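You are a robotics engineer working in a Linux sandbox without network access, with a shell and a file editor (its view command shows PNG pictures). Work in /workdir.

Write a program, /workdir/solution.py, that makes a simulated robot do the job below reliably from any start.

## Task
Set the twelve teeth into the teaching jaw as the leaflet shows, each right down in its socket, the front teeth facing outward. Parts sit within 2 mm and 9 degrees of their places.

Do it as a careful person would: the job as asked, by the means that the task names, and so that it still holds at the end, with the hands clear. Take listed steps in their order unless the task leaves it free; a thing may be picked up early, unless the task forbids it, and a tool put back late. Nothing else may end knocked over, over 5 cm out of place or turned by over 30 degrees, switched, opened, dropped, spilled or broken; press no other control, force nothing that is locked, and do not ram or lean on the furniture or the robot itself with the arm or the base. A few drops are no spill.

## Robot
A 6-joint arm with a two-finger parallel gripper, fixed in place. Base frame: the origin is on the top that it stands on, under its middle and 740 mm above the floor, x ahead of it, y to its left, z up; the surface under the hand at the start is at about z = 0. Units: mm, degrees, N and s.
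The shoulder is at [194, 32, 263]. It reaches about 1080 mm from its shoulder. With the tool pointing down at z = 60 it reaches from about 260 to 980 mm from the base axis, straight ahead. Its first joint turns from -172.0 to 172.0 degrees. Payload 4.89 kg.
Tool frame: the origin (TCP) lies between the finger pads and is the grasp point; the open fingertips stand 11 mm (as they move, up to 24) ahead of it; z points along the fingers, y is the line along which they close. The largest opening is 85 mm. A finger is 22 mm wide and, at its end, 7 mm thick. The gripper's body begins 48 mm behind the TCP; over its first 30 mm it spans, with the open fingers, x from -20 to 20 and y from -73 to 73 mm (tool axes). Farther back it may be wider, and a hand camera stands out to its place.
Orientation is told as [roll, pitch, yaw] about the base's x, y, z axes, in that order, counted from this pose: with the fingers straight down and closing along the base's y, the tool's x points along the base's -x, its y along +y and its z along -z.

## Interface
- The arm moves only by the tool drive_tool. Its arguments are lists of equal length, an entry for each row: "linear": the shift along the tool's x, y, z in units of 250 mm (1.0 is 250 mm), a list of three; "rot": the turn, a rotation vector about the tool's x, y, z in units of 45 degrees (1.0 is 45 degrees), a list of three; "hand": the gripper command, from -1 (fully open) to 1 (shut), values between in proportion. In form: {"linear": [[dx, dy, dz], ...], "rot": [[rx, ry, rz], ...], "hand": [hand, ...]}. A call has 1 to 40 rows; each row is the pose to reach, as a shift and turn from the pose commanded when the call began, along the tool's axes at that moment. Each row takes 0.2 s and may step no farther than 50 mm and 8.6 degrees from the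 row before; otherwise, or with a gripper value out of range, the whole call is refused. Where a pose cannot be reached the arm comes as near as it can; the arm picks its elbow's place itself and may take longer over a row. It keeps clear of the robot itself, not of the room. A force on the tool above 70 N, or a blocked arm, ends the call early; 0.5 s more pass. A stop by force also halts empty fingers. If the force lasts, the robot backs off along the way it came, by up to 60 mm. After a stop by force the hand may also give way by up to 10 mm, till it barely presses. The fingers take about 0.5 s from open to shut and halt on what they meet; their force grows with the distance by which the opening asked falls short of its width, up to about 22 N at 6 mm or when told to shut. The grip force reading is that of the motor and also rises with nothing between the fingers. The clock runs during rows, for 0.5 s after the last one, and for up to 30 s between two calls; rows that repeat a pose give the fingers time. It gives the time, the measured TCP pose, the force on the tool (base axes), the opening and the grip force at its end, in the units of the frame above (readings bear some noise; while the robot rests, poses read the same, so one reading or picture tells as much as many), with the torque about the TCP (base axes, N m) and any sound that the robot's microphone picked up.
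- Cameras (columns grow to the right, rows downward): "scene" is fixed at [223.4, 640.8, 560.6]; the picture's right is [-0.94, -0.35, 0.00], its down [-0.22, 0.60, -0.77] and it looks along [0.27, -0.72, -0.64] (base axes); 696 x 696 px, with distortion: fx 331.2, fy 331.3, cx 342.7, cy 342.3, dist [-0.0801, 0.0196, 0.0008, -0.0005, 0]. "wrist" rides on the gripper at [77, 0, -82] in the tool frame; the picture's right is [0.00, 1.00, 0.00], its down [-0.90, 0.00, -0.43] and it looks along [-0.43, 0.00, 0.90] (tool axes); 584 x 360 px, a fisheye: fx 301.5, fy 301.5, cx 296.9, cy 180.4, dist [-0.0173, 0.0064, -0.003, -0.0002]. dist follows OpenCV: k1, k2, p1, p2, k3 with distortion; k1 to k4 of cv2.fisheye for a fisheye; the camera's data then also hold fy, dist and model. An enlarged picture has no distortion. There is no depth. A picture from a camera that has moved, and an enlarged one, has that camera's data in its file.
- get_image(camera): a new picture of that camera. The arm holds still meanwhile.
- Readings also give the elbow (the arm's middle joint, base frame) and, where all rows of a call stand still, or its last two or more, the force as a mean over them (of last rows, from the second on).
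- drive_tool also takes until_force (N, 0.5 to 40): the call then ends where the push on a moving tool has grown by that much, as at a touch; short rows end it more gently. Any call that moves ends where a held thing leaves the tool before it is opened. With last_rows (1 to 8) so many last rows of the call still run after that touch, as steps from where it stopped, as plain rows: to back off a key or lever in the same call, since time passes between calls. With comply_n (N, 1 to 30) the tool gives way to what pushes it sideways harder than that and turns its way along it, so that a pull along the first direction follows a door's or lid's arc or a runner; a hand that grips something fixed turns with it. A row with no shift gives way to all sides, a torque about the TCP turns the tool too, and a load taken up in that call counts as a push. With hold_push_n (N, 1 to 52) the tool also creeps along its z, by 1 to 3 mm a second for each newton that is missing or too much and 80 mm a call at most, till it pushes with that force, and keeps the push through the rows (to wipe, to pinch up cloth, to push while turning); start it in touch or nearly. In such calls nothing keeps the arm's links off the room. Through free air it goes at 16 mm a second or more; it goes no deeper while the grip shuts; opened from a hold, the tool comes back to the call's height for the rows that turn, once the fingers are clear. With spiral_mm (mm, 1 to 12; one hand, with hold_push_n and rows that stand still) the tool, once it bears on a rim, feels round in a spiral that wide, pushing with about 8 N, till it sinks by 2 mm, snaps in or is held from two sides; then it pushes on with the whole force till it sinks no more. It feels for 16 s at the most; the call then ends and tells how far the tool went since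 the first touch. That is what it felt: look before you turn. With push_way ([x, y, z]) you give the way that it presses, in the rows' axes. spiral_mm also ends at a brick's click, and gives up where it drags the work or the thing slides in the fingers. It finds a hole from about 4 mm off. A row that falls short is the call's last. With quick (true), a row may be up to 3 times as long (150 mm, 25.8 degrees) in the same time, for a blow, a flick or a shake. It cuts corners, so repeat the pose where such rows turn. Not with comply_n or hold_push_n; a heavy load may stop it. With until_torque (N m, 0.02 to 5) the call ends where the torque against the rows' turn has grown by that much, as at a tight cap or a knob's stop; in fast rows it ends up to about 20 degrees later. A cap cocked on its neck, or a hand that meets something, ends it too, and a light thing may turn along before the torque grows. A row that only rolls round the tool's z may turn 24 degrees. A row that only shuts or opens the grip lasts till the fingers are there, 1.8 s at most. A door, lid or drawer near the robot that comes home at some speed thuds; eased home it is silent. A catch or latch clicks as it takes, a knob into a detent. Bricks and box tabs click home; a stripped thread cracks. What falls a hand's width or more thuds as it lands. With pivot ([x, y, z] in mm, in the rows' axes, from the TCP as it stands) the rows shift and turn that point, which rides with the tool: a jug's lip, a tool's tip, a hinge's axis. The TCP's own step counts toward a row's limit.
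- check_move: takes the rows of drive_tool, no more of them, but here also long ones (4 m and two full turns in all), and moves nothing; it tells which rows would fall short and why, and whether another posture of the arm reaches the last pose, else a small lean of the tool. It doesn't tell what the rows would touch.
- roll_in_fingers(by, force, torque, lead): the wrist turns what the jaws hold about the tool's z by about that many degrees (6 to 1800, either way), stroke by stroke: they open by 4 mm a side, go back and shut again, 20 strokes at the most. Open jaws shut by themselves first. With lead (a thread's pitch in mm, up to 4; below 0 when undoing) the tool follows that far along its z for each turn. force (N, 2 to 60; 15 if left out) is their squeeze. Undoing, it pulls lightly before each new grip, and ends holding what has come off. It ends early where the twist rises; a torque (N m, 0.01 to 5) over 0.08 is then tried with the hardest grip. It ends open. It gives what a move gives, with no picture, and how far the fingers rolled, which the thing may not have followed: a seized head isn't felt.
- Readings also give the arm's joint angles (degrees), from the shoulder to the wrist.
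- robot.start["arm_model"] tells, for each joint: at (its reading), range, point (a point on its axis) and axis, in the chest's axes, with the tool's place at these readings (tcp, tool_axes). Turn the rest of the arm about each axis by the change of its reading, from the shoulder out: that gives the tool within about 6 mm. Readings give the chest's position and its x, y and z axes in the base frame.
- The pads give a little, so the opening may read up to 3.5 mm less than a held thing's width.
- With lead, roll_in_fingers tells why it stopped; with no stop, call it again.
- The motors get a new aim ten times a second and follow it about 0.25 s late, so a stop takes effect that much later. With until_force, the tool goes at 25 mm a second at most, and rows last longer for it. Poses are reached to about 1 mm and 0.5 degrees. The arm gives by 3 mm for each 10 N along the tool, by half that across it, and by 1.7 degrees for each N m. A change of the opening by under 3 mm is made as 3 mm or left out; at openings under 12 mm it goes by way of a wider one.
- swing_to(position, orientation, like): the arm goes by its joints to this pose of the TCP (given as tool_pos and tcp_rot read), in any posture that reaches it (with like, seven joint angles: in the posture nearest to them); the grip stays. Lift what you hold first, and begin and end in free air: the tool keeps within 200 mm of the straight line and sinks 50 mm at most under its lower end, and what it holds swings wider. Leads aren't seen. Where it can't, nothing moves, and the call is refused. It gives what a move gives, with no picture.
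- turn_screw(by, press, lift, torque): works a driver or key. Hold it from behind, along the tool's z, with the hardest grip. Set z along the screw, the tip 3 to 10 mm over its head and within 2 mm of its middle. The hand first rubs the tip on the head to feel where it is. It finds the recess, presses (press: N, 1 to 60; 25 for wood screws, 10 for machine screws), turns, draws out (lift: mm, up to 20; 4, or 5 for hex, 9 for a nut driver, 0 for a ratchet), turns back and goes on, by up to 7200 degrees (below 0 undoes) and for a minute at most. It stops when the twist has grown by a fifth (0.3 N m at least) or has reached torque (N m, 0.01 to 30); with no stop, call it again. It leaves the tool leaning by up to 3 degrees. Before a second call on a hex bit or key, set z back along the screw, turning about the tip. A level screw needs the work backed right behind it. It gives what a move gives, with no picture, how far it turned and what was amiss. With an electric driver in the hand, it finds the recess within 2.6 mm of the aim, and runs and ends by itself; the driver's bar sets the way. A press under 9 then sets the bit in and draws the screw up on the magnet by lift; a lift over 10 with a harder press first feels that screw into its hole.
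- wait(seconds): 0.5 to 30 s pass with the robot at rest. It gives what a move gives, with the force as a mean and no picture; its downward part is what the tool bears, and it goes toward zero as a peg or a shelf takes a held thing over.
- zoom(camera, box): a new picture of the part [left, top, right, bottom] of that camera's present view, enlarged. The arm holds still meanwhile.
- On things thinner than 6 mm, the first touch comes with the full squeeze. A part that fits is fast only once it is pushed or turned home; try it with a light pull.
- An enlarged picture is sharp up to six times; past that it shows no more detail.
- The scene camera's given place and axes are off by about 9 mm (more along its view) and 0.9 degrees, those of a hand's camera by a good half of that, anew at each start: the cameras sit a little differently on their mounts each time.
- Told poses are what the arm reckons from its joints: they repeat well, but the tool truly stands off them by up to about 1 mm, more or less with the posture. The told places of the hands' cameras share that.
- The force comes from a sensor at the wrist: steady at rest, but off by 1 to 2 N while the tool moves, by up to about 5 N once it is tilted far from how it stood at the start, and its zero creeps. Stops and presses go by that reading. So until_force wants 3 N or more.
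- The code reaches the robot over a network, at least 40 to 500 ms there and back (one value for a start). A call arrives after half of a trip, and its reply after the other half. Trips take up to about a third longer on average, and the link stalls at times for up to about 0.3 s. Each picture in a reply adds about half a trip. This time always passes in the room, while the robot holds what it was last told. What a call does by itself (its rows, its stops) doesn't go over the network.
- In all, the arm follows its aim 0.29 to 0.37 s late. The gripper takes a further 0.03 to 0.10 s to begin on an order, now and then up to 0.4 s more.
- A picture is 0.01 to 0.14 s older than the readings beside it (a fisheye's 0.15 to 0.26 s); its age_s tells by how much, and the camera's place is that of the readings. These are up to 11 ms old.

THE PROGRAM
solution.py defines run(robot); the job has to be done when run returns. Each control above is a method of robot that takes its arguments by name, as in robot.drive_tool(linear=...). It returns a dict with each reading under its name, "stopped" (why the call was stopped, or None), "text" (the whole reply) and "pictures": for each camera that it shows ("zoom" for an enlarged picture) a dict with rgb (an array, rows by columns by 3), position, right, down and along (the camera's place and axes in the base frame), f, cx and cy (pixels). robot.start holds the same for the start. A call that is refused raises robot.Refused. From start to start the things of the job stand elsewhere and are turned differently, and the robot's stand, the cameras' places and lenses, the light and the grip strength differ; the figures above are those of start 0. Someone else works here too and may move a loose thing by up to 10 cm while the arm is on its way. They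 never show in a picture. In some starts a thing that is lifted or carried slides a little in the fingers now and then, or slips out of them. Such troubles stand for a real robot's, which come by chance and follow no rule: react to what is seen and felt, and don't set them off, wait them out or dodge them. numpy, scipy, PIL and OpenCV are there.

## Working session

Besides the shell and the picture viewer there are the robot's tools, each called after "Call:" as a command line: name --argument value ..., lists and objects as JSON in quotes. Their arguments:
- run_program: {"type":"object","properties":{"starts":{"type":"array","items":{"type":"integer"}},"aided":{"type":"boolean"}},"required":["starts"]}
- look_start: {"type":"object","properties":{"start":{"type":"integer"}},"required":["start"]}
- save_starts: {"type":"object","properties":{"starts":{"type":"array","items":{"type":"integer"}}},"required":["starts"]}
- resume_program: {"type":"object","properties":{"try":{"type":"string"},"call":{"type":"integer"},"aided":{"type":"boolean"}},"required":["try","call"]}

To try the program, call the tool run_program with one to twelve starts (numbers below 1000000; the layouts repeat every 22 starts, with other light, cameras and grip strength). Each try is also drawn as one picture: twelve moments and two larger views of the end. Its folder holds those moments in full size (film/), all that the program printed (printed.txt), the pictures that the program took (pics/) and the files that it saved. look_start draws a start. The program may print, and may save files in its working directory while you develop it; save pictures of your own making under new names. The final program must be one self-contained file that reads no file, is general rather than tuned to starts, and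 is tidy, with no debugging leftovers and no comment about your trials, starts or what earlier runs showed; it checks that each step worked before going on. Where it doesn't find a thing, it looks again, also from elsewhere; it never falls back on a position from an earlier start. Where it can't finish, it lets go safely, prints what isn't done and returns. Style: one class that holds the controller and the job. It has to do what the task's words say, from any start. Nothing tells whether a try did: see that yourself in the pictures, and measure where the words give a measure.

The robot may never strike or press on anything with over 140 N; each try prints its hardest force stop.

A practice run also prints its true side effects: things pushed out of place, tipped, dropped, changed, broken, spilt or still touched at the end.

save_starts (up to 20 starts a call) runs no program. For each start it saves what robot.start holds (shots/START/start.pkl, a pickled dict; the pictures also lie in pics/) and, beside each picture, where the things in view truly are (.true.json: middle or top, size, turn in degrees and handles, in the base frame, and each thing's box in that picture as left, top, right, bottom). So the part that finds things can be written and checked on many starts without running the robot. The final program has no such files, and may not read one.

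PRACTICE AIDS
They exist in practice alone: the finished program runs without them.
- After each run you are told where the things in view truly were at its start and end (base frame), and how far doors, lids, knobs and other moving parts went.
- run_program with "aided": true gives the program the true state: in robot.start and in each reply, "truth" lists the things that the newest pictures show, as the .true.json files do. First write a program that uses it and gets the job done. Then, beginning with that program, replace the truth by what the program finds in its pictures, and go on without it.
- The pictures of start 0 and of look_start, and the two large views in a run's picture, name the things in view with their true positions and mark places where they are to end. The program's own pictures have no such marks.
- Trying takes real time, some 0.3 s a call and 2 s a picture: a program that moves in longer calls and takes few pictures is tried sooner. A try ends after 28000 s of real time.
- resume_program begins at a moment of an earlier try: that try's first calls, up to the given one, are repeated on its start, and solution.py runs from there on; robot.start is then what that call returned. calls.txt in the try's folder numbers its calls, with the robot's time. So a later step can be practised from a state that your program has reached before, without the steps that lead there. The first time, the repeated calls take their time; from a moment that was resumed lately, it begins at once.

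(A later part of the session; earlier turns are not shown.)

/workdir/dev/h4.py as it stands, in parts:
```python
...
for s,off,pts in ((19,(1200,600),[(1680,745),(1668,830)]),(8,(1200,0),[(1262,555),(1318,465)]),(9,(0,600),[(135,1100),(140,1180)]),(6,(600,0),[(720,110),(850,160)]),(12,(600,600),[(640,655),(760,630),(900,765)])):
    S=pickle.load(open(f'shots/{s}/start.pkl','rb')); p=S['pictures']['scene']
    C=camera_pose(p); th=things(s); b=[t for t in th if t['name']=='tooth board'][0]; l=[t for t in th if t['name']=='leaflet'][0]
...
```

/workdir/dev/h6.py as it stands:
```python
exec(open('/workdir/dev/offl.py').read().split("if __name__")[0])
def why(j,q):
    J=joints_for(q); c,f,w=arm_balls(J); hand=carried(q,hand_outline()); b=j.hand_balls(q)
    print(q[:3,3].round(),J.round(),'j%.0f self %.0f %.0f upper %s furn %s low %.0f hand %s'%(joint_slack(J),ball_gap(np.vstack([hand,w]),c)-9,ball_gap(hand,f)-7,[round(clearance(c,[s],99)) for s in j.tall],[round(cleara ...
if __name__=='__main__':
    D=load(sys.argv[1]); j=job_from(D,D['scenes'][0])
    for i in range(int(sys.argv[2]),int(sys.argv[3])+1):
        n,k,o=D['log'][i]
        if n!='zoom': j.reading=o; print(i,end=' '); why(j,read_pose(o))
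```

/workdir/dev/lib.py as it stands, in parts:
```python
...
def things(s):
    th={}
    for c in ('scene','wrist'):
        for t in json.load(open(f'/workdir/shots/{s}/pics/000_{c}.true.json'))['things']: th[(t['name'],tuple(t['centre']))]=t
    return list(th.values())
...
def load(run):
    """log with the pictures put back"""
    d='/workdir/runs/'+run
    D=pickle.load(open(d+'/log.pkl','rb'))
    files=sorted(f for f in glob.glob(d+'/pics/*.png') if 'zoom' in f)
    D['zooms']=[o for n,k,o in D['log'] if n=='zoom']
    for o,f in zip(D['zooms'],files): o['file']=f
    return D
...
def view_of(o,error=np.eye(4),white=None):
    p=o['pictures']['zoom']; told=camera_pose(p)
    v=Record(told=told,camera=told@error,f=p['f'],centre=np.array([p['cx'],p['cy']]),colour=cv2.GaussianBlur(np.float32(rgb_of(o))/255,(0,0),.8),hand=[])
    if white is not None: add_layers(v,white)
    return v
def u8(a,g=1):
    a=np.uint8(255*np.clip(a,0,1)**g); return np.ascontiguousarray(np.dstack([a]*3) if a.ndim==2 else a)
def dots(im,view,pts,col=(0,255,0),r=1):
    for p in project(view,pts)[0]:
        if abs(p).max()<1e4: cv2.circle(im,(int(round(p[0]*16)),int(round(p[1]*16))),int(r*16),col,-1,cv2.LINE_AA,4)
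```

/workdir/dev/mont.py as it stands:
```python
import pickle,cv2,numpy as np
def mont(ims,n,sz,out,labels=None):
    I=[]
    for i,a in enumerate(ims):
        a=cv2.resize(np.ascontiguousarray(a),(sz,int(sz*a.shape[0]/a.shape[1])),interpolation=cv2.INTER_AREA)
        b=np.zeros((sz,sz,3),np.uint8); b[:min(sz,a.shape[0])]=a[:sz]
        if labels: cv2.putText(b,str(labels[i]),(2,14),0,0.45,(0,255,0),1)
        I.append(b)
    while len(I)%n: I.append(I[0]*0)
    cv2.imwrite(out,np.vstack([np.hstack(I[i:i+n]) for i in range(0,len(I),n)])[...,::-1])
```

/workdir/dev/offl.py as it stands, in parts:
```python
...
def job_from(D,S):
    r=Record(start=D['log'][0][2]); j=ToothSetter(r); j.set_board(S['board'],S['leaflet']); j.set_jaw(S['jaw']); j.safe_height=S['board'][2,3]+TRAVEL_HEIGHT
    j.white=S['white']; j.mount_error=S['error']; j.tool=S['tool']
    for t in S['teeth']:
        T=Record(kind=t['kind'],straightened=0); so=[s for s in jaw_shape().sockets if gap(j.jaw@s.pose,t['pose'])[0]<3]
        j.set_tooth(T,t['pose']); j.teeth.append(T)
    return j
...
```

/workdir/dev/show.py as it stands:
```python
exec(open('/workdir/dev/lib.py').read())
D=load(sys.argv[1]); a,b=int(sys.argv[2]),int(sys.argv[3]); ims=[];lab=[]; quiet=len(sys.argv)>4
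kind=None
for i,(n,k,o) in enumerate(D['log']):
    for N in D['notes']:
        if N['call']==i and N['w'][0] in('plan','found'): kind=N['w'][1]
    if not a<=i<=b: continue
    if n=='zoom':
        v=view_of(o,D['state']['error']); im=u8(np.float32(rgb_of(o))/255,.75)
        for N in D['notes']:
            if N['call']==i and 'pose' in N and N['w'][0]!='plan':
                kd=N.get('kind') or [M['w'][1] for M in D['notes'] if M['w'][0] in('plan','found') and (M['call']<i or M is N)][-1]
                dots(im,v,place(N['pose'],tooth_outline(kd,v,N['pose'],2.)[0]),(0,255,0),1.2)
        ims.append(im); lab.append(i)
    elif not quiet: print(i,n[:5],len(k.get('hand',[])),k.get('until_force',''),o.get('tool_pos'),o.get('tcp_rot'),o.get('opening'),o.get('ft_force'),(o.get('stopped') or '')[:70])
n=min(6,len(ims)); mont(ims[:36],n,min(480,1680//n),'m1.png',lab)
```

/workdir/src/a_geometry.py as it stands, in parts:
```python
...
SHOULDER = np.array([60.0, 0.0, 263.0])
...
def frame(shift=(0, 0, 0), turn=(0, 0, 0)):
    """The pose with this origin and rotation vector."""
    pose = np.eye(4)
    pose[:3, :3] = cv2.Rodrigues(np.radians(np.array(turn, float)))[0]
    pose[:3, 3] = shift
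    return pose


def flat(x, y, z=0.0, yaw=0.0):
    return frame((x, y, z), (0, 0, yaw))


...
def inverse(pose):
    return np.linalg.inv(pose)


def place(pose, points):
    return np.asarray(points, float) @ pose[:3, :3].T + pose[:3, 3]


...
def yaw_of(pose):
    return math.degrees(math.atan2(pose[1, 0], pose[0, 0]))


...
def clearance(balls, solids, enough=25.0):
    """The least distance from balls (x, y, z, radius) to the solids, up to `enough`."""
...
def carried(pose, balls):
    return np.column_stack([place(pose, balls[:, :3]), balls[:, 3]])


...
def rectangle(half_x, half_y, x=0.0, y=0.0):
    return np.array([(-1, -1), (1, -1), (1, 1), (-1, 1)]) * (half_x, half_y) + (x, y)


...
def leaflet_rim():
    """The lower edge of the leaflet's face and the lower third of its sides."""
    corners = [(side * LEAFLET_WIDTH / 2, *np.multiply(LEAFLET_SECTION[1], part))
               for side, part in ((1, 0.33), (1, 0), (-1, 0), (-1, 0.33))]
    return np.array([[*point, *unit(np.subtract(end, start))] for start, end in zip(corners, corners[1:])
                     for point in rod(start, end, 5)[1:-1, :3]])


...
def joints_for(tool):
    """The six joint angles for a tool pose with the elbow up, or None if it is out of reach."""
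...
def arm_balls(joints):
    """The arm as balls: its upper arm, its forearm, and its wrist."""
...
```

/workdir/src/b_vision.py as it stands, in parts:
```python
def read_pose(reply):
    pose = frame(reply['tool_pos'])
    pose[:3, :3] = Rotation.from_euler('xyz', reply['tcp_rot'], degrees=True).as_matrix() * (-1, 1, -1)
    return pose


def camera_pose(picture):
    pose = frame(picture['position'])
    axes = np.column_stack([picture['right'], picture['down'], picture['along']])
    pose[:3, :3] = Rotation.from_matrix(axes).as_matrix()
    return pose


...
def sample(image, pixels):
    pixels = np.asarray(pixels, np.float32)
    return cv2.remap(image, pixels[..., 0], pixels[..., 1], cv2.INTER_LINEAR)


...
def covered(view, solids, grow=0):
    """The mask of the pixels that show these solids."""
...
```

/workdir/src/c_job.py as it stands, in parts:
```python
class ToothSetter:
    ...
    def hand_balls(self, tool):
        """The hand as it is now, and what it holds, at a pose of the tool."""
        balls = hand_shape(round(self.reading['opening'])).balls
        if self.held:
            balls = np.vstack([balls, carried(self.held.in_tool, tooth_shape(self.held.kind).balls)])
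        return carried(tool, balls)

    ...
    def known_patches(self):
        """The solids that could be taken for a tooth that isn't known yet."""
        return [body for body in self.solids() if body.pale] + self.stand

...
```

```bash
cd /workdir && python3 dev/sum.py 025
```

```text
== 025_start44 calls 414 found 12 plans m12 m12 p10 p10 p10 p65 c32 ch87 c16 i20 i20 i22 i23
   154 held 0.39 0.72 118.00 (1.63 -0.20 -0.09) (-2.73 -3.21 2.01)
   231 held 0.62 0.78 88.00 (-0.18 0.56 -0.79) (-1.03 -0.29 -0.07)
   297 held 0.60 0.73 115.00 (-0.02 0.61 0.31) (-0.72 1.85 1.92)
   337 held 0.71 0.83 83.00 (0.60 -0.36 -1.93) (0.46 0.18 -0.88)
   own: 12 seated, worst 0.6 mm 1.8 deg; truth worst 1.1 mm tilt 0 yaw 1 jaw z 50.5
== 025_start45 calls 967 found 31 plans m12 p10 p46 p10 p14 c26 i20 i21 i21 i24 mT106 m45
   156 PRINT Trouble: the arm stopped on its way: stopped in row 4: the force on the tool passed its limit at 87 N (the readings are from after the
   186 PRINT Trouble: the arm stopped on its way: stopped in row 8: the force on the tool passed its limit at 70 N (the readings are from after the
   393 PRINT Trouble: the arm stopped on its way: stopped in row 5: the force on the tool passed its limit at 70 N (the readings are from after the
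   446 found molar 0.72 0.01 5
   455 held 0.54 0.79 85.00 (0.16 -0.96 -0.07) (1.25 0.18 -0.28)
   505 grip 22.80 23.20 (0.93 0.20) (-1.10 5.40 15.90)
   703 held 0.68 0.84 80.00 (-0.56 0.54 -1.88) (0.00 -0.28 -0.73)
   771 held 0.16 0.77 113.00 (-5.06 -0.04 0.59) (1.05 29.11 -0.53)
   857 found incisor 0.48 0.04 5
   914 PRINT Trouble: the arm stopped on its way: stopped in row 18: the force on the tool passed its limit at 70 N (the readings are from after th
   956 found incisor 0.41 0.06 5
   966 PRINT Not done, not right in their sockets: canine.
   own: 11 seated, worst 0.7 mm 2.4 deg; truth worst 21.0 mm tilt 0 yaw 16 jaw z 50.2
== 025_start47 calls 60 found 1 plans 
   59 DEPTH
                       ~~~~~~~^^^^^^
  File "solution.py", line 119, in inverse
    return np.linalg.inv(pose)
           ~~~~~~~~~~~~~^^^^^^
    ainv = _umath_linalg.inv(a, signature=signature)
    raise LinAlgError("Singular matrix")
numpy.linalg.LinAlgError: Singular matrix

   own: 0 seated, worst 0.0 mm 0.0 deg; truth worst 76.0 mm tilt 0 yaw 89 jaw z 50.2
== 025_start51 calls 454 found 12 plans mT115 m12 mH73 m12 p10 p10 pT146 p10 pH79 p10 c16 c16 i20 i20 i21 i22
   158 check 0.76 (0.77 0.75) (-0.52 -0.92 0.98) (0.55 -0.36 1.42)
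   171 sink (1.09 0.59 6.74) stopped in row 14: the force o (2.70 1.50 1.40)
   273 check 0.86 (0.91 0.81) (1.64 -0.43 0.44) (2.26 0.13 -3.49)
   282 held 0.73 0.87 75.00 (-0.18 -0.48 -0.46) (1.07 -0.44 0.13)
   360 held 0.41 0.85 89.00 (1.29 -0.26 0.63) (0.47 -2.40 2.50)
   414 held 0.71 0.83 83.00 (-0.24 -0.52 -0.74) (1.28 -0.02 0.03)
   435 held 0.67 0.83 84.00 (0.33 -0.18 1.07) (0.36 -0.13 0.77)
   own: 12 seated, worst 0.7 mm 1.2 deg; truth worst 1.3 mm tilt 0 yaw 1 jaw z 49.7
== 025_start52 calls 420 found 12 plans m36 m12 p10 p10 ph100 p10 p10 c16 c16 i20 ih82 i21 i41 i23
   154 grip 30.40 30.40 (1.05 0.39) (-3.50 0.80 7.70)
   273 held 0.72 0.84 77.00 (-0.05 -0.51 -0.13) (1.10 0.31 -0.10)
   own: 12 seated, worst 0.8 mm 2.5 deg; truth worst 1.3 mm tilt 0 yaw 1 jaw z 50.5
== 025_start58 calls 440 found 13 plans mT170 m14 mH73 mH75 m12 p10 p10 p10 p10 c16 c33 i20 i21 i21 i24
   181 PRINT Trouble: there is no free way for the arm.
   206 found molar 0.66 0.10 3
   215 held 0.38 0.69 127.00 (-0.17 0.38 -1.57) (1.19 -0.30 -0.41)
   268 held 0.54 0.80 89.00 (1.27 1.08 -1.48) (-0.76 0.33 -0.20)
   305 held 0.67 0.82 89.00 (0.04 0.62 -0.00) (-2.72 -0.23 -0.27)
   own: 12 seated, worst 0.6 mm 1.6 deg; truth worst 0.9 mm tilt 0 yaw 2 jaw z 50.0
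```

```bash
cd /workdir; grep -v -E "^[0-9]+ (slid|jaw|hover|sink|check|held)" runs/025_start45/notes.txt | cut -c1-110 | head -60; python3 dev/h6.py 025_start45 154 157; python3 dev/h6.py 025_start45 185 187; python3 dev/h6.py 025_start45 392 393;  python3 dev/h6.py 025_start45 913 914; python3 - <<'E'
exec(open('/workdir/dev/lib.py').read())
D=load('025_start45')
for i in (156,186,393,914): o=D['log'][i][2]; print(o['stopped'],o['ft_force'],o['ft_torque'])
print(D['state']['board'],D['state']['leaflet'])
E
```

```text
48 found premolar 0.81 0.38 3
57 found incisor 0.82 0.39 3
65 found incisor 0.81 0.32 3
75 found canine 0.86 0.35 3
84 found premolar 0.80 0.37 3
96 found incisor 0.82 0.42 3
105 found incisor 0.83 0.46 3
113 found molar 0.79 0.39 3
120 found molar 0.71 0.13 3
129 found premolar 0.81 0.31 3
138 found premolar 0.82 0.41 3
156 PRINT Trouble: the arm stopped on its way: stopped in row 4: the force on the tool passed its limit at 87 
186 PRINT Trouble: the arm stopped on its way: stopped in row 8: the force on the tool passed its limit at 70 
186 board 0.81 0.66 (10.65 -1.94 -0.00)
248 found molar 0.70 0.11 4
248 plan molar 11.81 socket 30.40 43.40 0.49
253 grip 29.90 30.40 (0.62 0.24) (-0.40 0.30 1.10)
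291 found premolar 0.84 0.41 3
300 found incisor 0.83 0.31 3
308 found incisor 0.81 0.32 3
317 found canine 0.84 0.40 3
338 found premolar 0.82 0.42 3
350 found incisor 0.83 0.43 3
359 found incisor 0.82 0.45 3
368 found molar 0.72 0.14 3
376 found premolar 0.85 0.45 3
387 found premolar 0.77 0.41 3
393 PRINT Trouble: the arm stopped on its way: stopped in row 5: the force on the tool passed its limit at 70 
446 found molar 0.72 0.01 5
446 plan premolar 9.93 socket 23.20 36.20 0.48
452 grip 22.80 23.20 (1.05 0.28) (0.10 0.30 1.50)
464 plan premolar 46.34 socket 23.20 36.20 30.44
469 grip 22.80 23.20 (0.75 0.32) (0.80 -0.20 0.50)
481 plan premolar 9.86 socket 23.20 36.20 0.20
486 grip 22.40 23.20 (0.82 0.22) (0.00 0.10 1.00)
499 plan premolar 13.72 socket 23.20 36.20 0.21
505 grip 22.80 23.20 (0.93 0.20) (-1.10 5.40 15.90)
519 plan canine 26.29 socket 21.15 26.15 0.17
524 grip 21.10 21.15 (0.78 0.27) (0.40 0.50 0.90)
559 found incisor 0.83 0.42 3
567 found incisor 0.83 0.50 3
591 found incisor 0.81 0.40 3
600 found incisor 0.81 0.40 3
609 found molar 0.73 0.15 3
656 found incisor 0.69 0.14 4
656 plan incisor 20.16 socket 17.10 30.10 0.11
662 grip 17.30 17.10 (0.68 0.42) (0.60 0.60 1.20)
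676 plan incisor 21.16 socket 17.10 30.10 0.08
682 grip 17.30 17.10 (0.91 0.46) (0.30 0.60 0.80)
694 plan incisor 21.17 socket 17.10 30.10 0.12
699 grip 17.30 17.10 (0.62 0.34) (0.40 0.70 1.30)
712 plan incisor 24.15 socket 17.10 30.10 0.30
719 grip 17.30 17.10 (0.56 0.35) (0.60 0.20 1.10)
742 plan molar 105.50 0 30.40 43.40 29.25
748 grip 30.30 30.40 (0.52 0.24) (0.80 -0.30 0.90)
760 plan molar 44.77 socket 30.40 43.40 60.47
767 grip 29.90 30.40 (0.36 0.46) (0.50 0.60 1.30)
857 found incisor 0.48 0.04 5
914 PRINT Trouble: the arm stopped on its way: stopped in row 18: the force on the tool passed its limit at 70
956 found incisor 0.41 0.06 5
154 [ 186. -512.  340.] [-96.   2. 104. 107.  79. -33.] j57 self 238 108 upper [99, 99, 99, 99] furn [99, 99, 99, 99, 99, 99, 51, 99, 99, 99] low 230 hand [99, 99, 99, 99, 99, 99, 99, 99, 99, 79]
155 [ 176. -537.  285.] [-102.    7.  110.  118.   68.   55.] j51 self 239 119 upper [99, 99, 99, 99] furn [99, 99, 99, 99, 99, 99, 32, 99, 99, 99] low 170 hand [99, 99, 99, 99, 99, 99, 99, 86, 99, 25]
156 [ 175. -545.  256.] [-103.    8.  116.  129.   65.   53.] j45 self 232 122 upper [99, 99, 99, 99] furn [99, 99, 99, 99, 99, 99, 27, 99, 99, 99] low 137 hand [99, 99, 99, 99, 99, 99, 99, 83, 99, 22]
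157 [  90. -402.  170.] [-107.   -0.  135.  135.   87.   91.] j26 self 154 99 upper [99, 99, 99, 99] furn [99, 99, 99, 99, 99, 99, 17, 99, 99, 99] low 68 hand [99, 99, 99, 99, 99, 99, 99, 99, 99, 99]
185 [ 638. -655.  302.] [-54.  60.  21.  85. 102.  99.] j9 self 238 81 upper [99, 99, 99, 99] furn [99, 99, 99, 99, 99, 99, 99, 77, 99, 99] low 195 hand [99, 99, 99, 99, 99, 99, 99, 47, 99, 19]
186 [ 648. -703.  251.] [-56.  64.  23.  97.  99.  74.] j11 self 238 86 upper [99, 99, 99, 99] furn [99, 99, 99, 99, 99, 99, 99, 45, 99, 78] low 143 hand [99, 99, 99, 99, 99, 99, 99, 21, 99, 11]
187 [ 754. -365.  269.] [-42.  50.  42.  79.  77.  53.] j30 self 238 110 upper [99, 99, 99, 99] furn [99, 99, 99, 99, 99, 99, 99, 99, 99, 99] low 163 hand [99, 99, 99, 99, 99, 99, 99, 99, 99, 99]
392 [ 153. -539.  340.] [ -95.    0.  111.  127.   88. -147.] j25 self 241 98 upper [99, 99, 99, 99] furn [99, 99, 99, 99, 99, 99, 53, 99, 99, 99] low 228 hand [99, 99, 99, 99, 99, 99, 99, 80, 99, 65]
393 [ 146. -607.  306.] [ -96.    9.  110.  141.   86. -152.] j20 self 243 100 upper [99, 99, 99, 99] furn [99, 99, 99, 99, 99, 99, 51, 89, 99, 99] low 191 hand [99, 99, 99, 99, 99, 99, 99, 21, 99, 78]
914 [ 133. -603.  257.] [-100.   12.  117.  152.   81.   65.] j44 self 231 106 upper [99, 99, 99, 99] furn [99, 99, 99, 99, 99, 99, 39, 95, 99, 99] low 135 hand [99, 99, 99, 99, 99, 99, 99, 32, 99, 51]
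stopped in row 4: the force on the tool passed its limit at 87 N (the readings are from after the stop); the commanded pose is now the measured one [0.9, -0.3, -0.2] [0.02, 0.11, -0.03]
stopped in row 8: the force on the tool passed its limit at 70 N (the readings are from after the stop); the commanded pose is now the measured one [-0.3, 2.9, 1.8] [-0.15, -0.03, 0.12]
stopped in row 5: the force on the tool passed its limit at 70 N (the readings are from after the stop); the commanded pose is now the measured one [0.4, -0.1, 1.0] [0.05, 0.07, -0.01]
stopped in row 18: the force on the tool passed its limit at 70 N (the readings are from after the stop); the commanded pose is now the measured one [1.5, 0.5, 0.4] [-0.01, 0.24, -0.06]
[[  -0.99   -0.15    0.    425.46]
 [   0.15   -0.99   -0.   -301.44]
 [   0.     -0.      1.      0.2 ]
 [   0.      0.      0.      1.  ]] [[  -0.98   -0.18   -0.    445.38]
 [   0.18   -0.98    0.   -465.53]
 [  -0.      0.      1.      0.2 ]
 [   0.      0.      0.      1.  ]]
```

View /workdir/runs/025_start45/film.png

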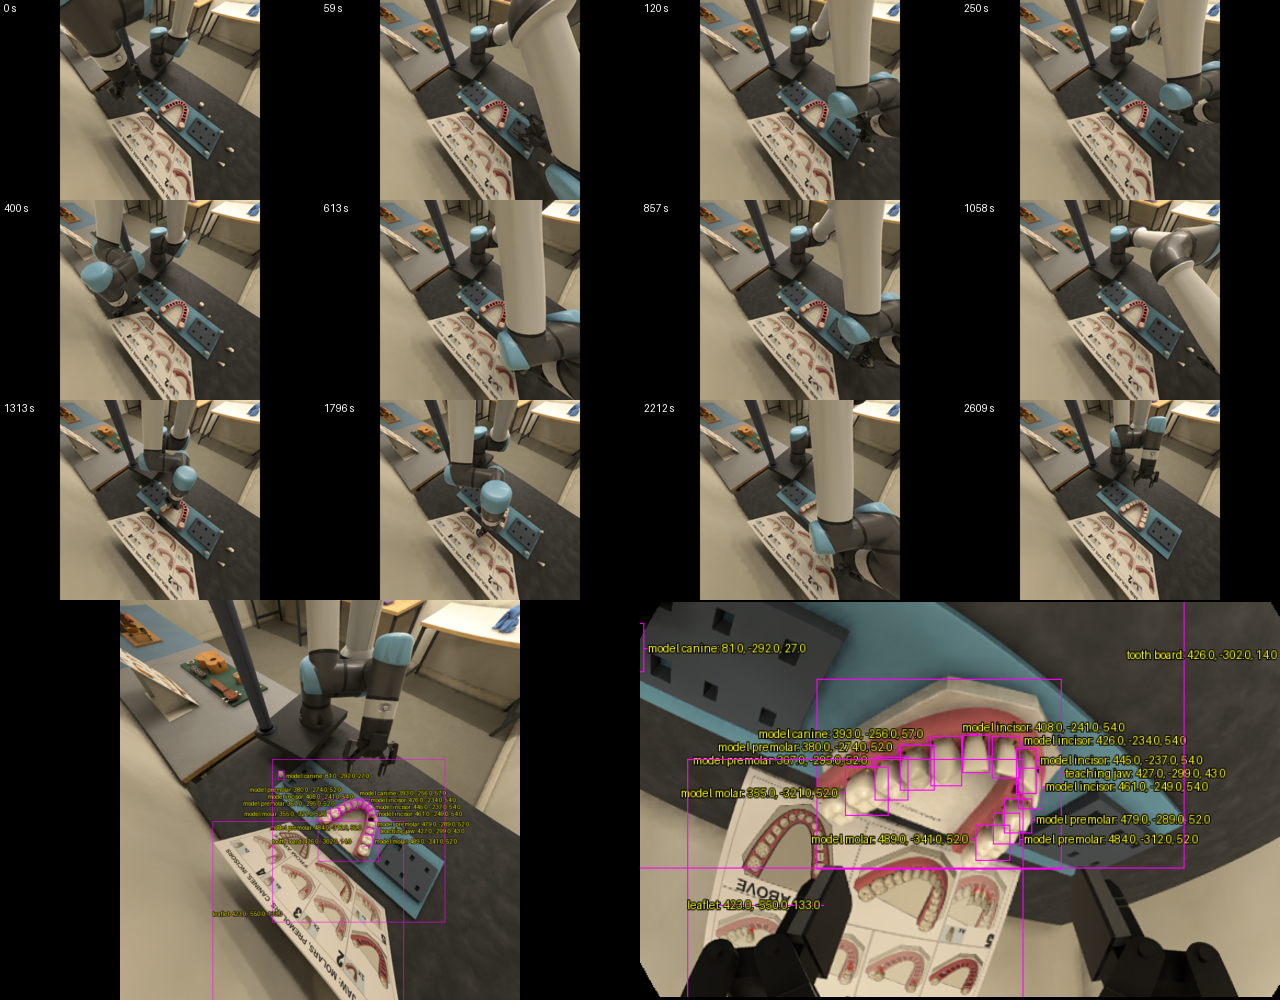

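```bash
cd /workdir && cat > dev/rows.py <<'E'
exec(open('/workdir/dev/h6.py').read().split("\nif __name__")[0])
D=load(sys.argv[1]); j=job_from(D,D['scenes'][0] if D['scenes'] else D['state'])
for i in map(int,sys.argv[2:]):
    n,k,o=D['log'][i]; p=[a for a in D['log'][:i] if 'tool_pos' in a[2]][-1][2]; S=read_pose(p); j.reading=o
    r=int(o['stopped'].split()[3].strip(':')); print(i,'row',r,'of',len(k['hand']))
    for a in range(max(0,r-3),min(r+1,len(k['hand']))):
        q=S@frame(np.array(k['linear'][a])*250,np.array(k['rot'][a])*45); b=j.hand_balls(q); w=np.vstack(arm_balls(joints_for(q))[1:])
        B=carried(inverse(j.board),b); W=carried(inverse(j.board),w)
        print('  ',a+1,q[:3,3].round(),joints_for(q).round(),'hand y %.0f arm y %.0f leaflet %.0f %.0f'%((B[:,1]+B[:,3]).max(),(W[:,1]+W[:,3]).max(),clearance(b,j.tall[-1:],99),clearance(w,j.tall[-1:],99)))
    print('   end',o['tool_pos'],o['joint angles'] if 'joint angles' in o else '')
E
python3 dev/rows.py 025_start45 156 186 393 914; python3 - <<'E'
exec(open('/workdir/dev/lib.py').read())
ims=[]
for s in range(22):
    st=pickle.load(open(f'shots/{s}/start.pkl','rb')); p=st['pictures']['scene']; th=things(s)
    b=[t for t in th if 'board' in t['name']]
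    if not b: continue
    b=b[0]; B=flat(*b['centre'][:2],0,b['yaw']); L=[t for t in th if 'leaf' in t['name']]
    x,y=np.meshgrid(np.arange(-850,850,5.),np.arange(600,-500,-5.))
    P=place(B,np.dstack([x,y,0*x])); C=camera_pose(p); l=(P-C[:3,3])@C[:3,:3]
    u=l[...,:2]/np.maximum(l[...,2:],1); r2=(u**2).sum(-1,keepdims=True); d=p.get('dist',[0,0]); px=u*(1+d[0]*r2+d[1]*r2**2)*p['f']+(p['cx'],p['cy'])
    im=u8(sample(np.float32(p['rgb'])/255,px),.7)
    cv2.rectangle(im,((850-650)//5,(600-400)//5),((850+650)//5,(600+390)//5),(0,255,0),1)
    c=place(inverse(B),SHOULDER); cv2.circle(im,(int((c[0]+850)/5),int((600-c[1])/5)),4,(255,0,0),-1)
    cv2.putText(im,str(s),(5,210),0,.6,(0,255,0),2); ims.append(im)
rows=[np.hstack((ims+[0*ims[0]]*4)[i:i+5]) for i in range(0,len(ims),5)]
cv2.imwrite('m1.png',np.vstack(rows)[...,::-1])
E
```

```text
156 row 4 of 8
   2 [ 176. -537.  230.] [-102.   11.  115.  127.   68.   55.] hand y 339 arm y 310 leaflet 8 85
   3 [ 176. -537.  202.] [-102.   13.  117.  131.   68.   55.] hand y 339 arm y 310 leaflet 5 67
   4 [ 176. -537.  174.] [-102.   16.  118.  135.   68.   55.] hand y 339 arm y 310 leaflet 3 54
   5 [ 176. -537.  147.] [-102.   19.  120.  140.   68.   55.] hand y 339 arm y 310 leaflet 3 48
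   end [174.8, -544.6, 255.5] [-103.3, 8.1, 0.0, 115.7, 128.7, 64.9, 53.5]
186 row 8 of 14
   6 [ 644. -705.  236.] [-57.  66.  21.  95.  97.  72.] hand y 407 arm y 390 leaflet 12 69
   7 [ 641. -708.  214.] [-58.  66.  23.  96.  95.  67.] hand y 414 arm y 399 leaflet 16 53
   8 [ 640. -703.  219.] [-58.  66.  23.  94.  95.  62.] hand y 411 arm y 397 leaflet 19 56
   9 [ 639. -698.  224.] [-57.  66.  22.  93.  95.  57.] hand y 408 arm y 395 leaflet 20 59
   end [648.2, -702.8, 251.2] [-56.2, 63.8, 0.0, 23.3, 96.7, 98.6, 73.7]
393 row 5 of 12
   3 [ 145. -606.  313.] [ -96.    9.  109.  139.   86. -153.] hand y 404 arm y 337 leaflet 80 99
   4 [ 145. -606.  285.] [ -96.   11.  111.  143.   86. -153.] hand y 404 arm y 337 leaflet 70 99
   5 [ 145. -606.  258.] [ -96.   13.  113.  148.   86. -153.] hand y 404 arm y 337 leaflet 54 93
   6 [ 145. -606.  230.] [ -96.   16.  115.  152.   86. -153.] hand y 404 arm y 337 leaflet 43 70
   end [145.5, -607.3, 305.5] [-96.1, 9.3, 0.0, 109.8, 141.2, 86.4, -152.4]
914 row 18 of 20
   16 [ 135. -610.  250.] [-99.  14. 112. 144.  82.  66.] hand y 406 arm y 349 leaflet 48 97
   17 [ 134. -611.  250.] [-99.  14. 111. 144.  83.  61.] hand y 405 arm y 351 leaflet 46 98
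   18 [ 133. -612.  250.] [-99.  14. 111. 144.  83.  56.] hand y 403 arm y 352 leaflet 46 99
   19 [ 132. -613.  250.] [-99.  14. 111. 143.  83.  51.] hand y 401 arm y 353 leaflet 46 99
   end [133.3, -602.9, 256.6] [-99.6, 11.9, 0.0, 116.6, 152.3, 80.7, 65.4]
```

View /workdir/m1.png

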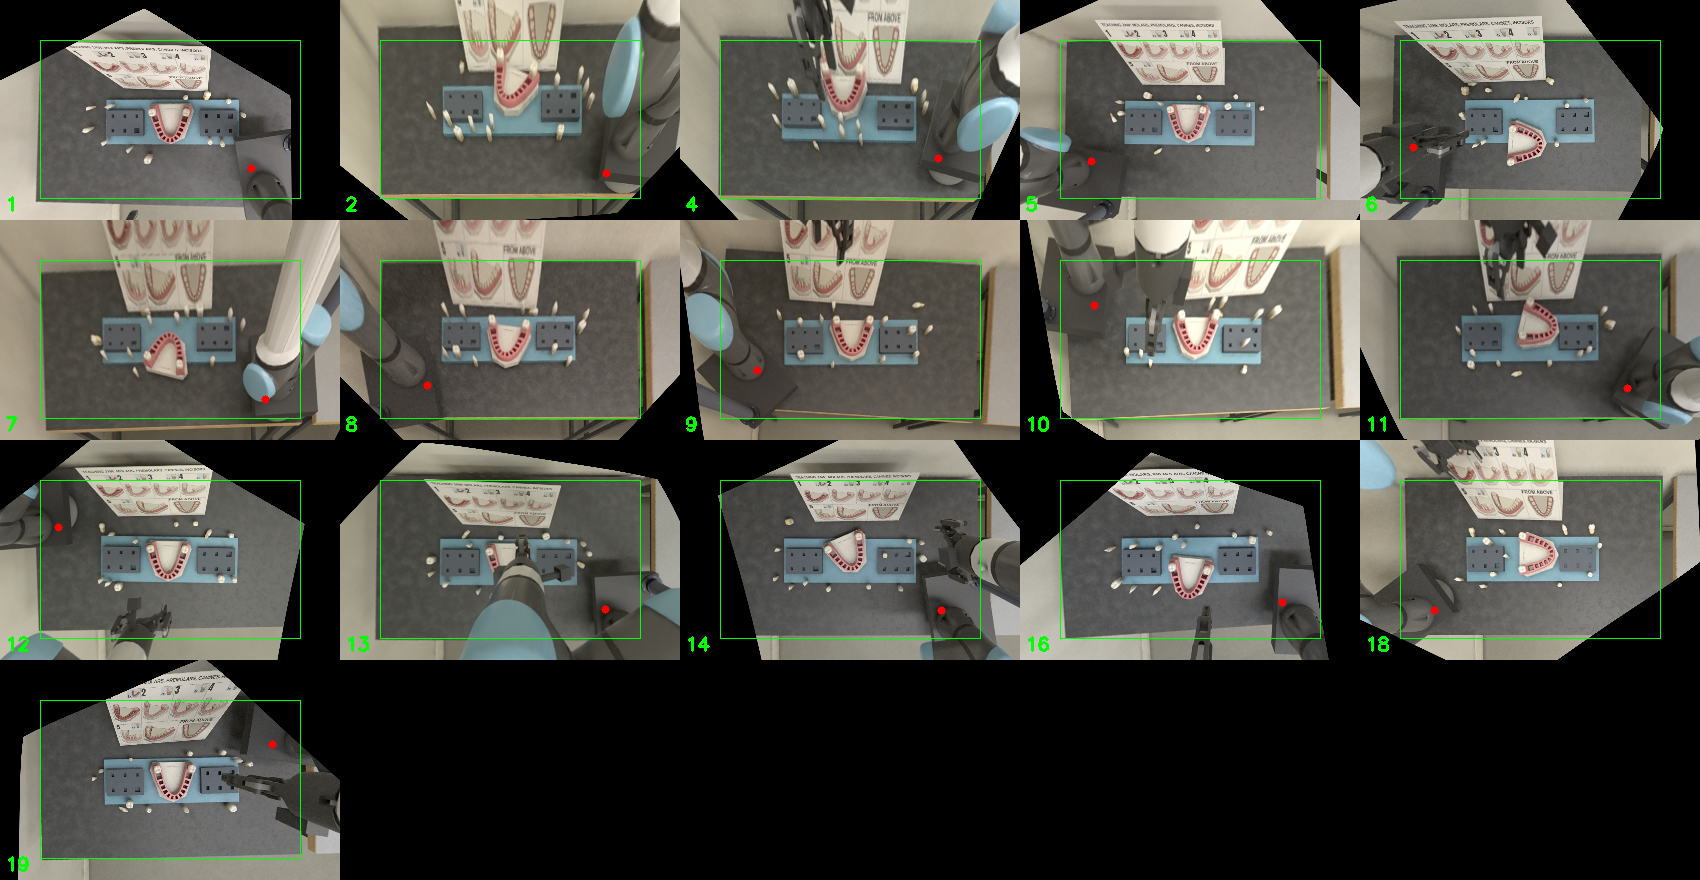

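```bash
cd /workdir; cat dev/lay.py; python3 - <<'E'
exec(open('/workdir/dev/lib.py').read())
for d in sorted(glob.glob('runs/02[45]_*')):
    D=pickle.load(open(d+'/log.pkl','rb')); S=D['state']
    L=[t for n,k,o in D['log'] for t in o.get('truth') or [] if t['name']=='leaflet'][0]
    N=[n for n in D['notes'] if n['w'][0]=='board']
    print(d,place(inverse(S['leaflet']),L['centre'])[:2],round((L['yaw']-yaw_of(S['leaflet'])+180)%360-180,1),N and N[0]['text'],[i for i,(n,k,o) in enumerate(D['log']) if n=='zoom'][:17])
E
```

```text
exec(open('/workdir/dev/lib.py').read())
D=load(sys.argv[1]); S=D['state']; idx=[int(a) for a in sys.argv[2:]]; print(S['white'])
V=[view_of(D['log'][i][2],S['error'],S['white']) for i in idx]
for v in V: print(np.percentile(v.colour.reshape(-1,3),[10,50,99.5],axis=0).round(2).tolist())
mont([u8(v.colour) for v in V]+[u8(np.dstack([v.tooth,v.root,v.root*0])) for v in V],len(V),min(300,1680//len(V)),'m1.png',idx*2)
runs/024_start24 [-7.21 95.33] 0.1 board 0.85 0.73 (0.48 -2.74 -0.00) [2, 4, 7, 9, 13, 16, 20, 22, 25, 27, 29, 31, 33, 35, 37, 39, 42]
runs/024_start27 [ 1.16 95.78] -0.0 board 0.78 0.71 (0.81 -2.35 0.00) [2, 5, 8, 10, 13, 15, 18, 21, 24, 27, 30, 32, 34, 36, 38, 40, 42]
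runs/024_start28 [-0.8 95.9] 0.3 board 0.84 0.89 (13.19 -2.66 0.00) [2, 4, 7, 9, 12, 14, 17, 20, 24, 26, 29, 31, 33, 35, 37, 39, 41]
runs/025_start44 [ 0.64 96.36] -0.5 board 0.84 0.74 (-0.74 -2.87 0.00) [2, 4, 7, 9, 13, 15, 18, 20, 24, 27, 29, 31, 33, 35, 37, 39, 41]
runs/025_start45 [ 6.67 96.37] -0.3 board 0.81 0.66 (10.65 -1.94 -0.00) [2, 5, 8, 10, 13, 16, 19, 22, 24, 27, 29, 31, 33, 35, 37, 39, 42]
runs/025_start47 [-1.53 93.93] 0.0 [] [2, 4, 7, 9, 12, 16, 20, 23, 27, 29, 32, 34, 36, 38, 40, 42, 44]
runs/025_start51 [-0.7  95.71] -0.1 board 0.87 0.75 (0.93 -3.20 0.00) [2, 4, 7, 9, 13, 16, 20, 22, 25, 27, 29, 31, 33, 35, 37, 39, 41]
runs/025_start52 [ 0.44 95.73] -0.0 board 0.83 0.78 (-2.06 -1.93 0.00) [2, 4, 7, 9, 13, 16, 20, 22, 26, 28, 31, 33, 35, 37, 39, 41, 44]
runs/025_start58 [-0.81 95.73] -0.2 board 0.80 0.74 (0.93 -0.94 0.00) [2, 4, 7, 9, 12, 14, 18, 21, 24, 27, 29, 31, 33, 35, 37, 39, 41]
```

```bash
cd /workdir && python3 - <<'E'
exec(open('/workdir/dev/offl.py').read().split("if __name__")[0])
D=load('025_start45'); S=D['scenes'][0]; j=job_from(D,S)
ims=[];m=[]
idx=[5,8,31,33,35,37,39,42]
for i in idx:
    v=view_of(D['log'][i][2],S['error'],S['white']); im=u8(v.colour,.7)
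    dots(im,v,place(j.leaflet,leaflet_rim()[:,:3]),(255,0,0),1.5); dots(im,v,[(81,-292,27)],(0,255,0),3); ims.append(im)
    m.append(u8(np.dstack([v.tooth,v.root,covered(v,j.known_patches())])))
mont(ims[:4]+m[:4]+ims[4:]+m[4:],4,330,'m1.png',idx[:4]*2+idx[4:]*2)
E
```

```text
(no output)
```

View /workdir/m1.png

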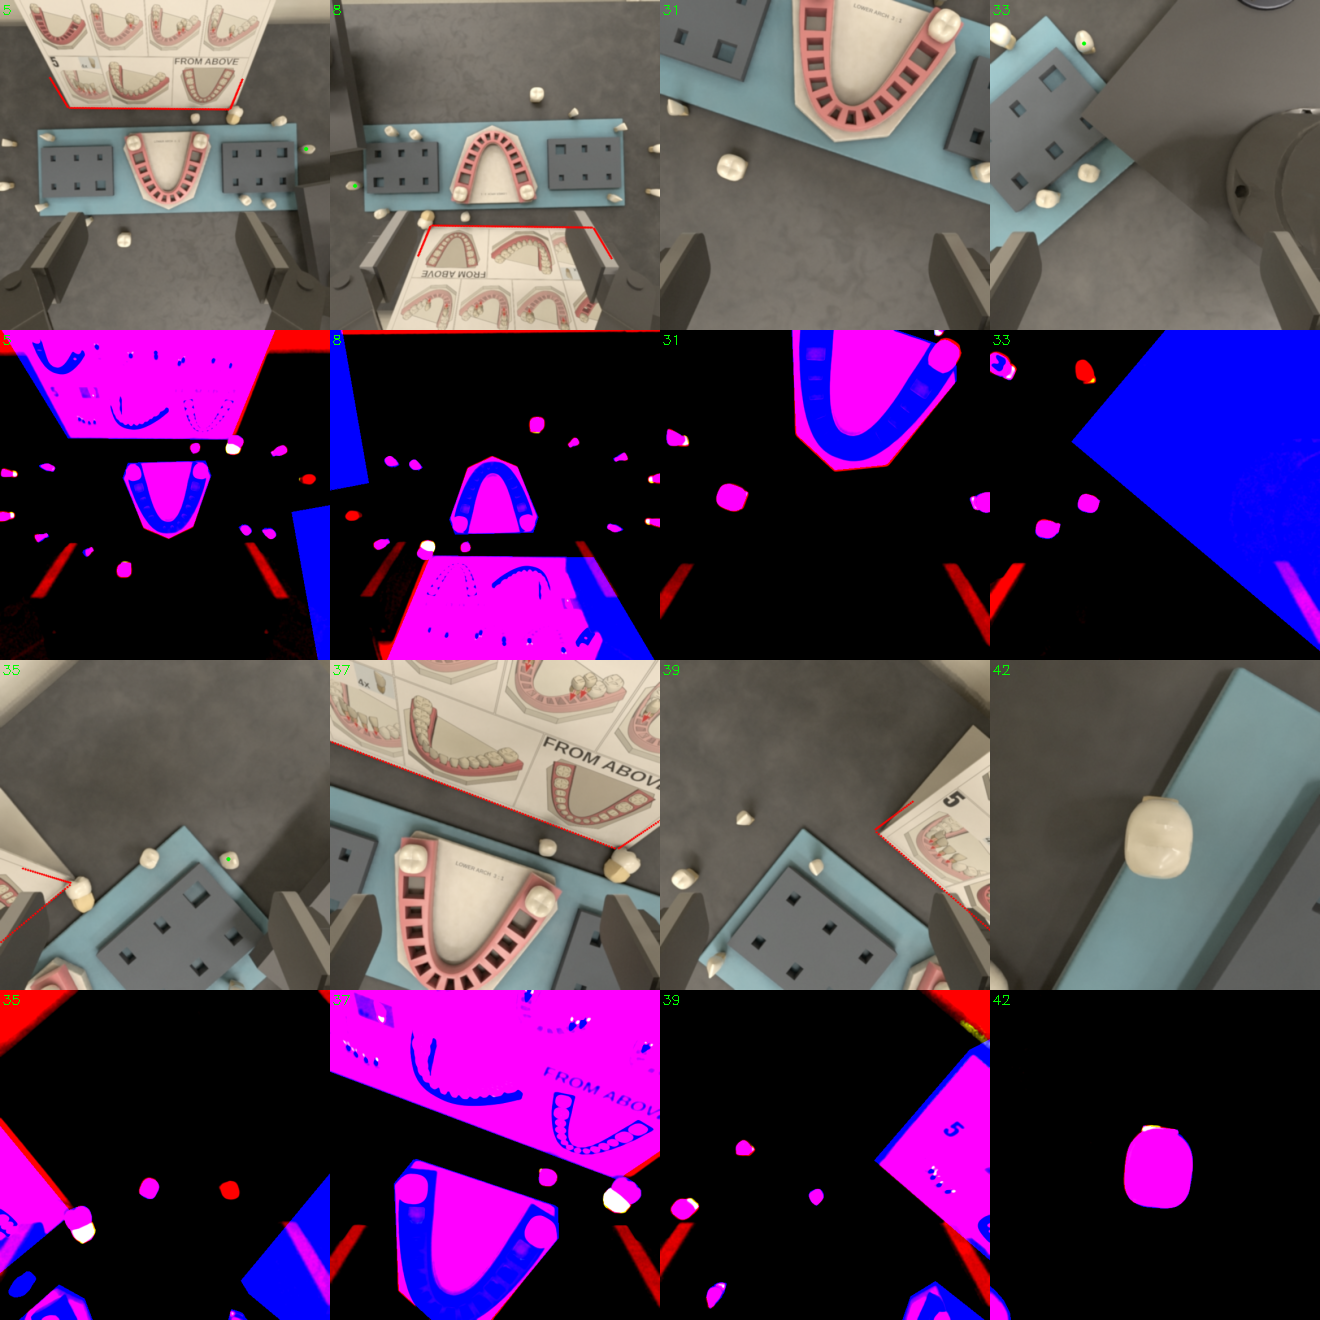

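```bash
cd /workdir && python3 dev/show.py 025_start45 139 248 q && python3 -c "
import cv2; im=cv2.imread('m1.png'); cv2.imwrite('m1.png',cv2.resize(im,None,fx=.75,fy=.75,interpolation=cv2.INTER_AREA))"
```

```text
(no output)
```

View /workdir/m1.png

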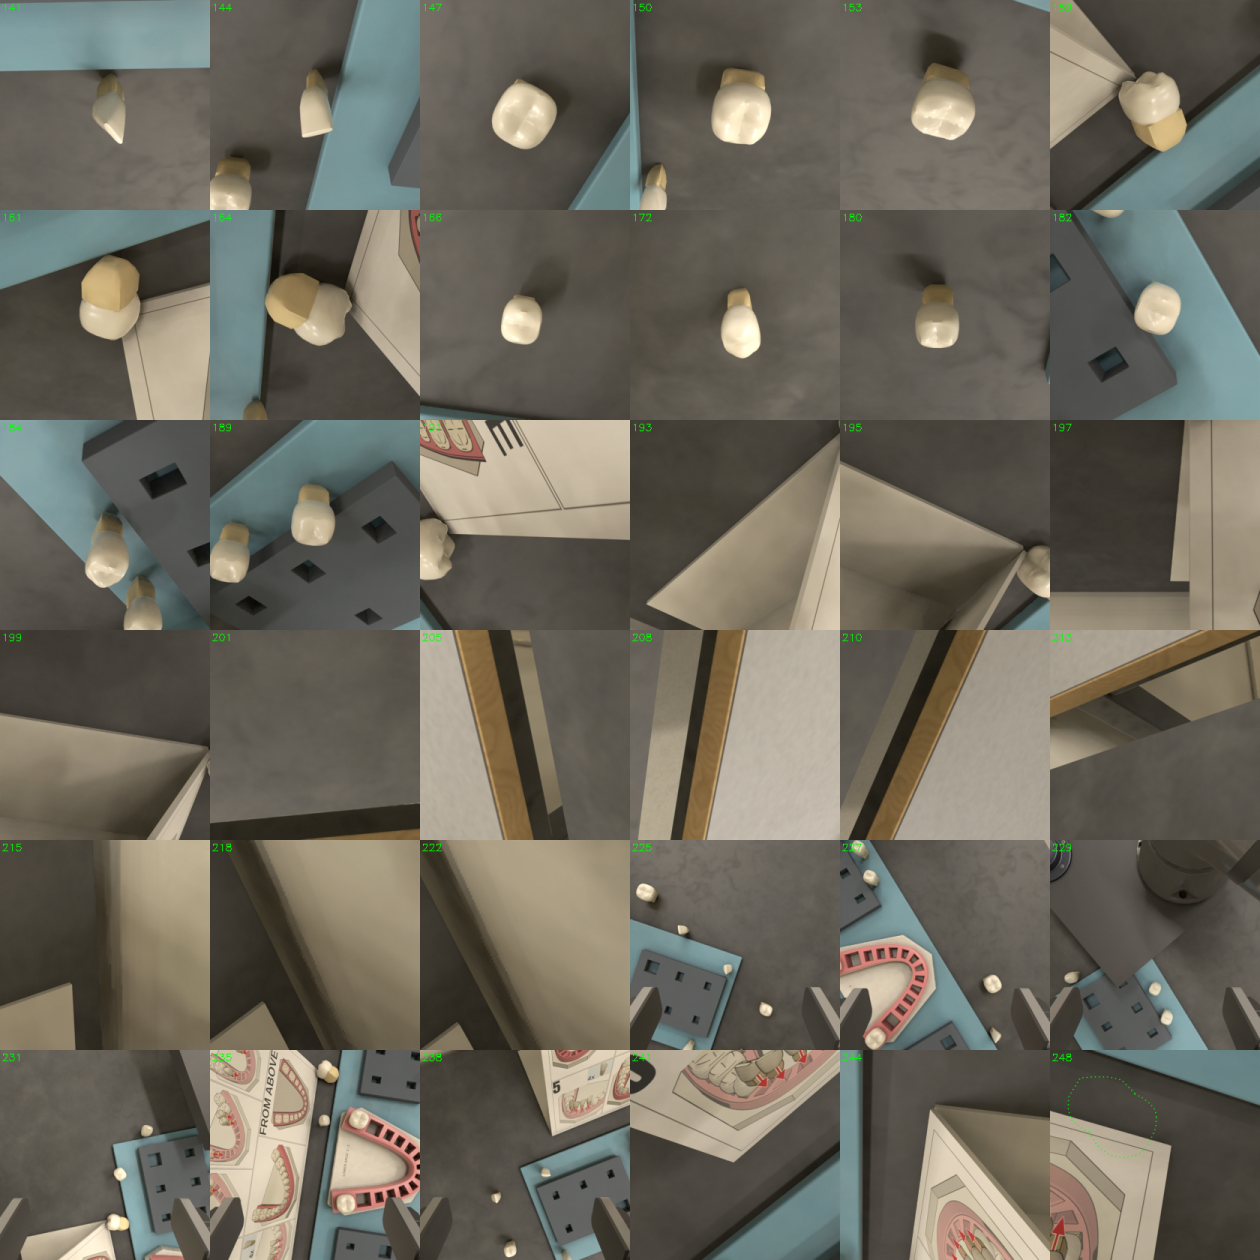

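```bash
cd /workdir && ls runs/025_start45/pics | grep -c zoom.*png; ls runs/025_start45/pics | grep png | sed -n '1,4p;100,103p' ; ls runs/025_start45/pics | grep png | tail -3; python3 - <<'E'
exec(open('/workdir/dev/lib.py').read())
D=load('025_start45'); print(len(D['zooms'])); print(D['zooms'][5]['text'][:300])
print(open(sorted(glob.glob('runs/025_start45/pics/*zoom*.json'))[0]).read()[:300])
E
```

```text
326
000_scene.png
000_wrist.png
002_zoom.png
006_zoom.png
286_zoom.png
289_zoom.png
294_zoom.png
297_zoom.png
993_zoom.png
995_zoom.png
998_zoom.png
326
2.34 times; it has an f, cx and cy of its own
{"position": [397.0, -495.6, 557.1], "right": [0.8309, 0.5565, 0.0], "down": [0.5066, -0.7564, -0.4138], "along": [-0.2303, 0.3438, -0.9104], "f": 239.4, "cx": 341.8, "cy": 343.6, "age_s": 0.035}
```

```bash
cd /workdir && sed -i "s|files=sorted(f for f in glob.glob(d+'/pics/\*.png') if 'zoom' in f)|files=sorted((f for f in glob.glob(d+'/pics/*.png') if 'zoom' in f),key=lambda f:int(os.path.basename(f).split('_')[0]))|" dev/lib.py && python3 dev/show.py 025_start45 139 224 q && python3 -c "
import cv2; im=cv2.imread('m1.png'); cv2.imwrite('m1.png',cv2.resize(im,None,fx=.65,fy=.65,interpolation=cv2.INTER_AREA))"
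```

```text
(no output)
```

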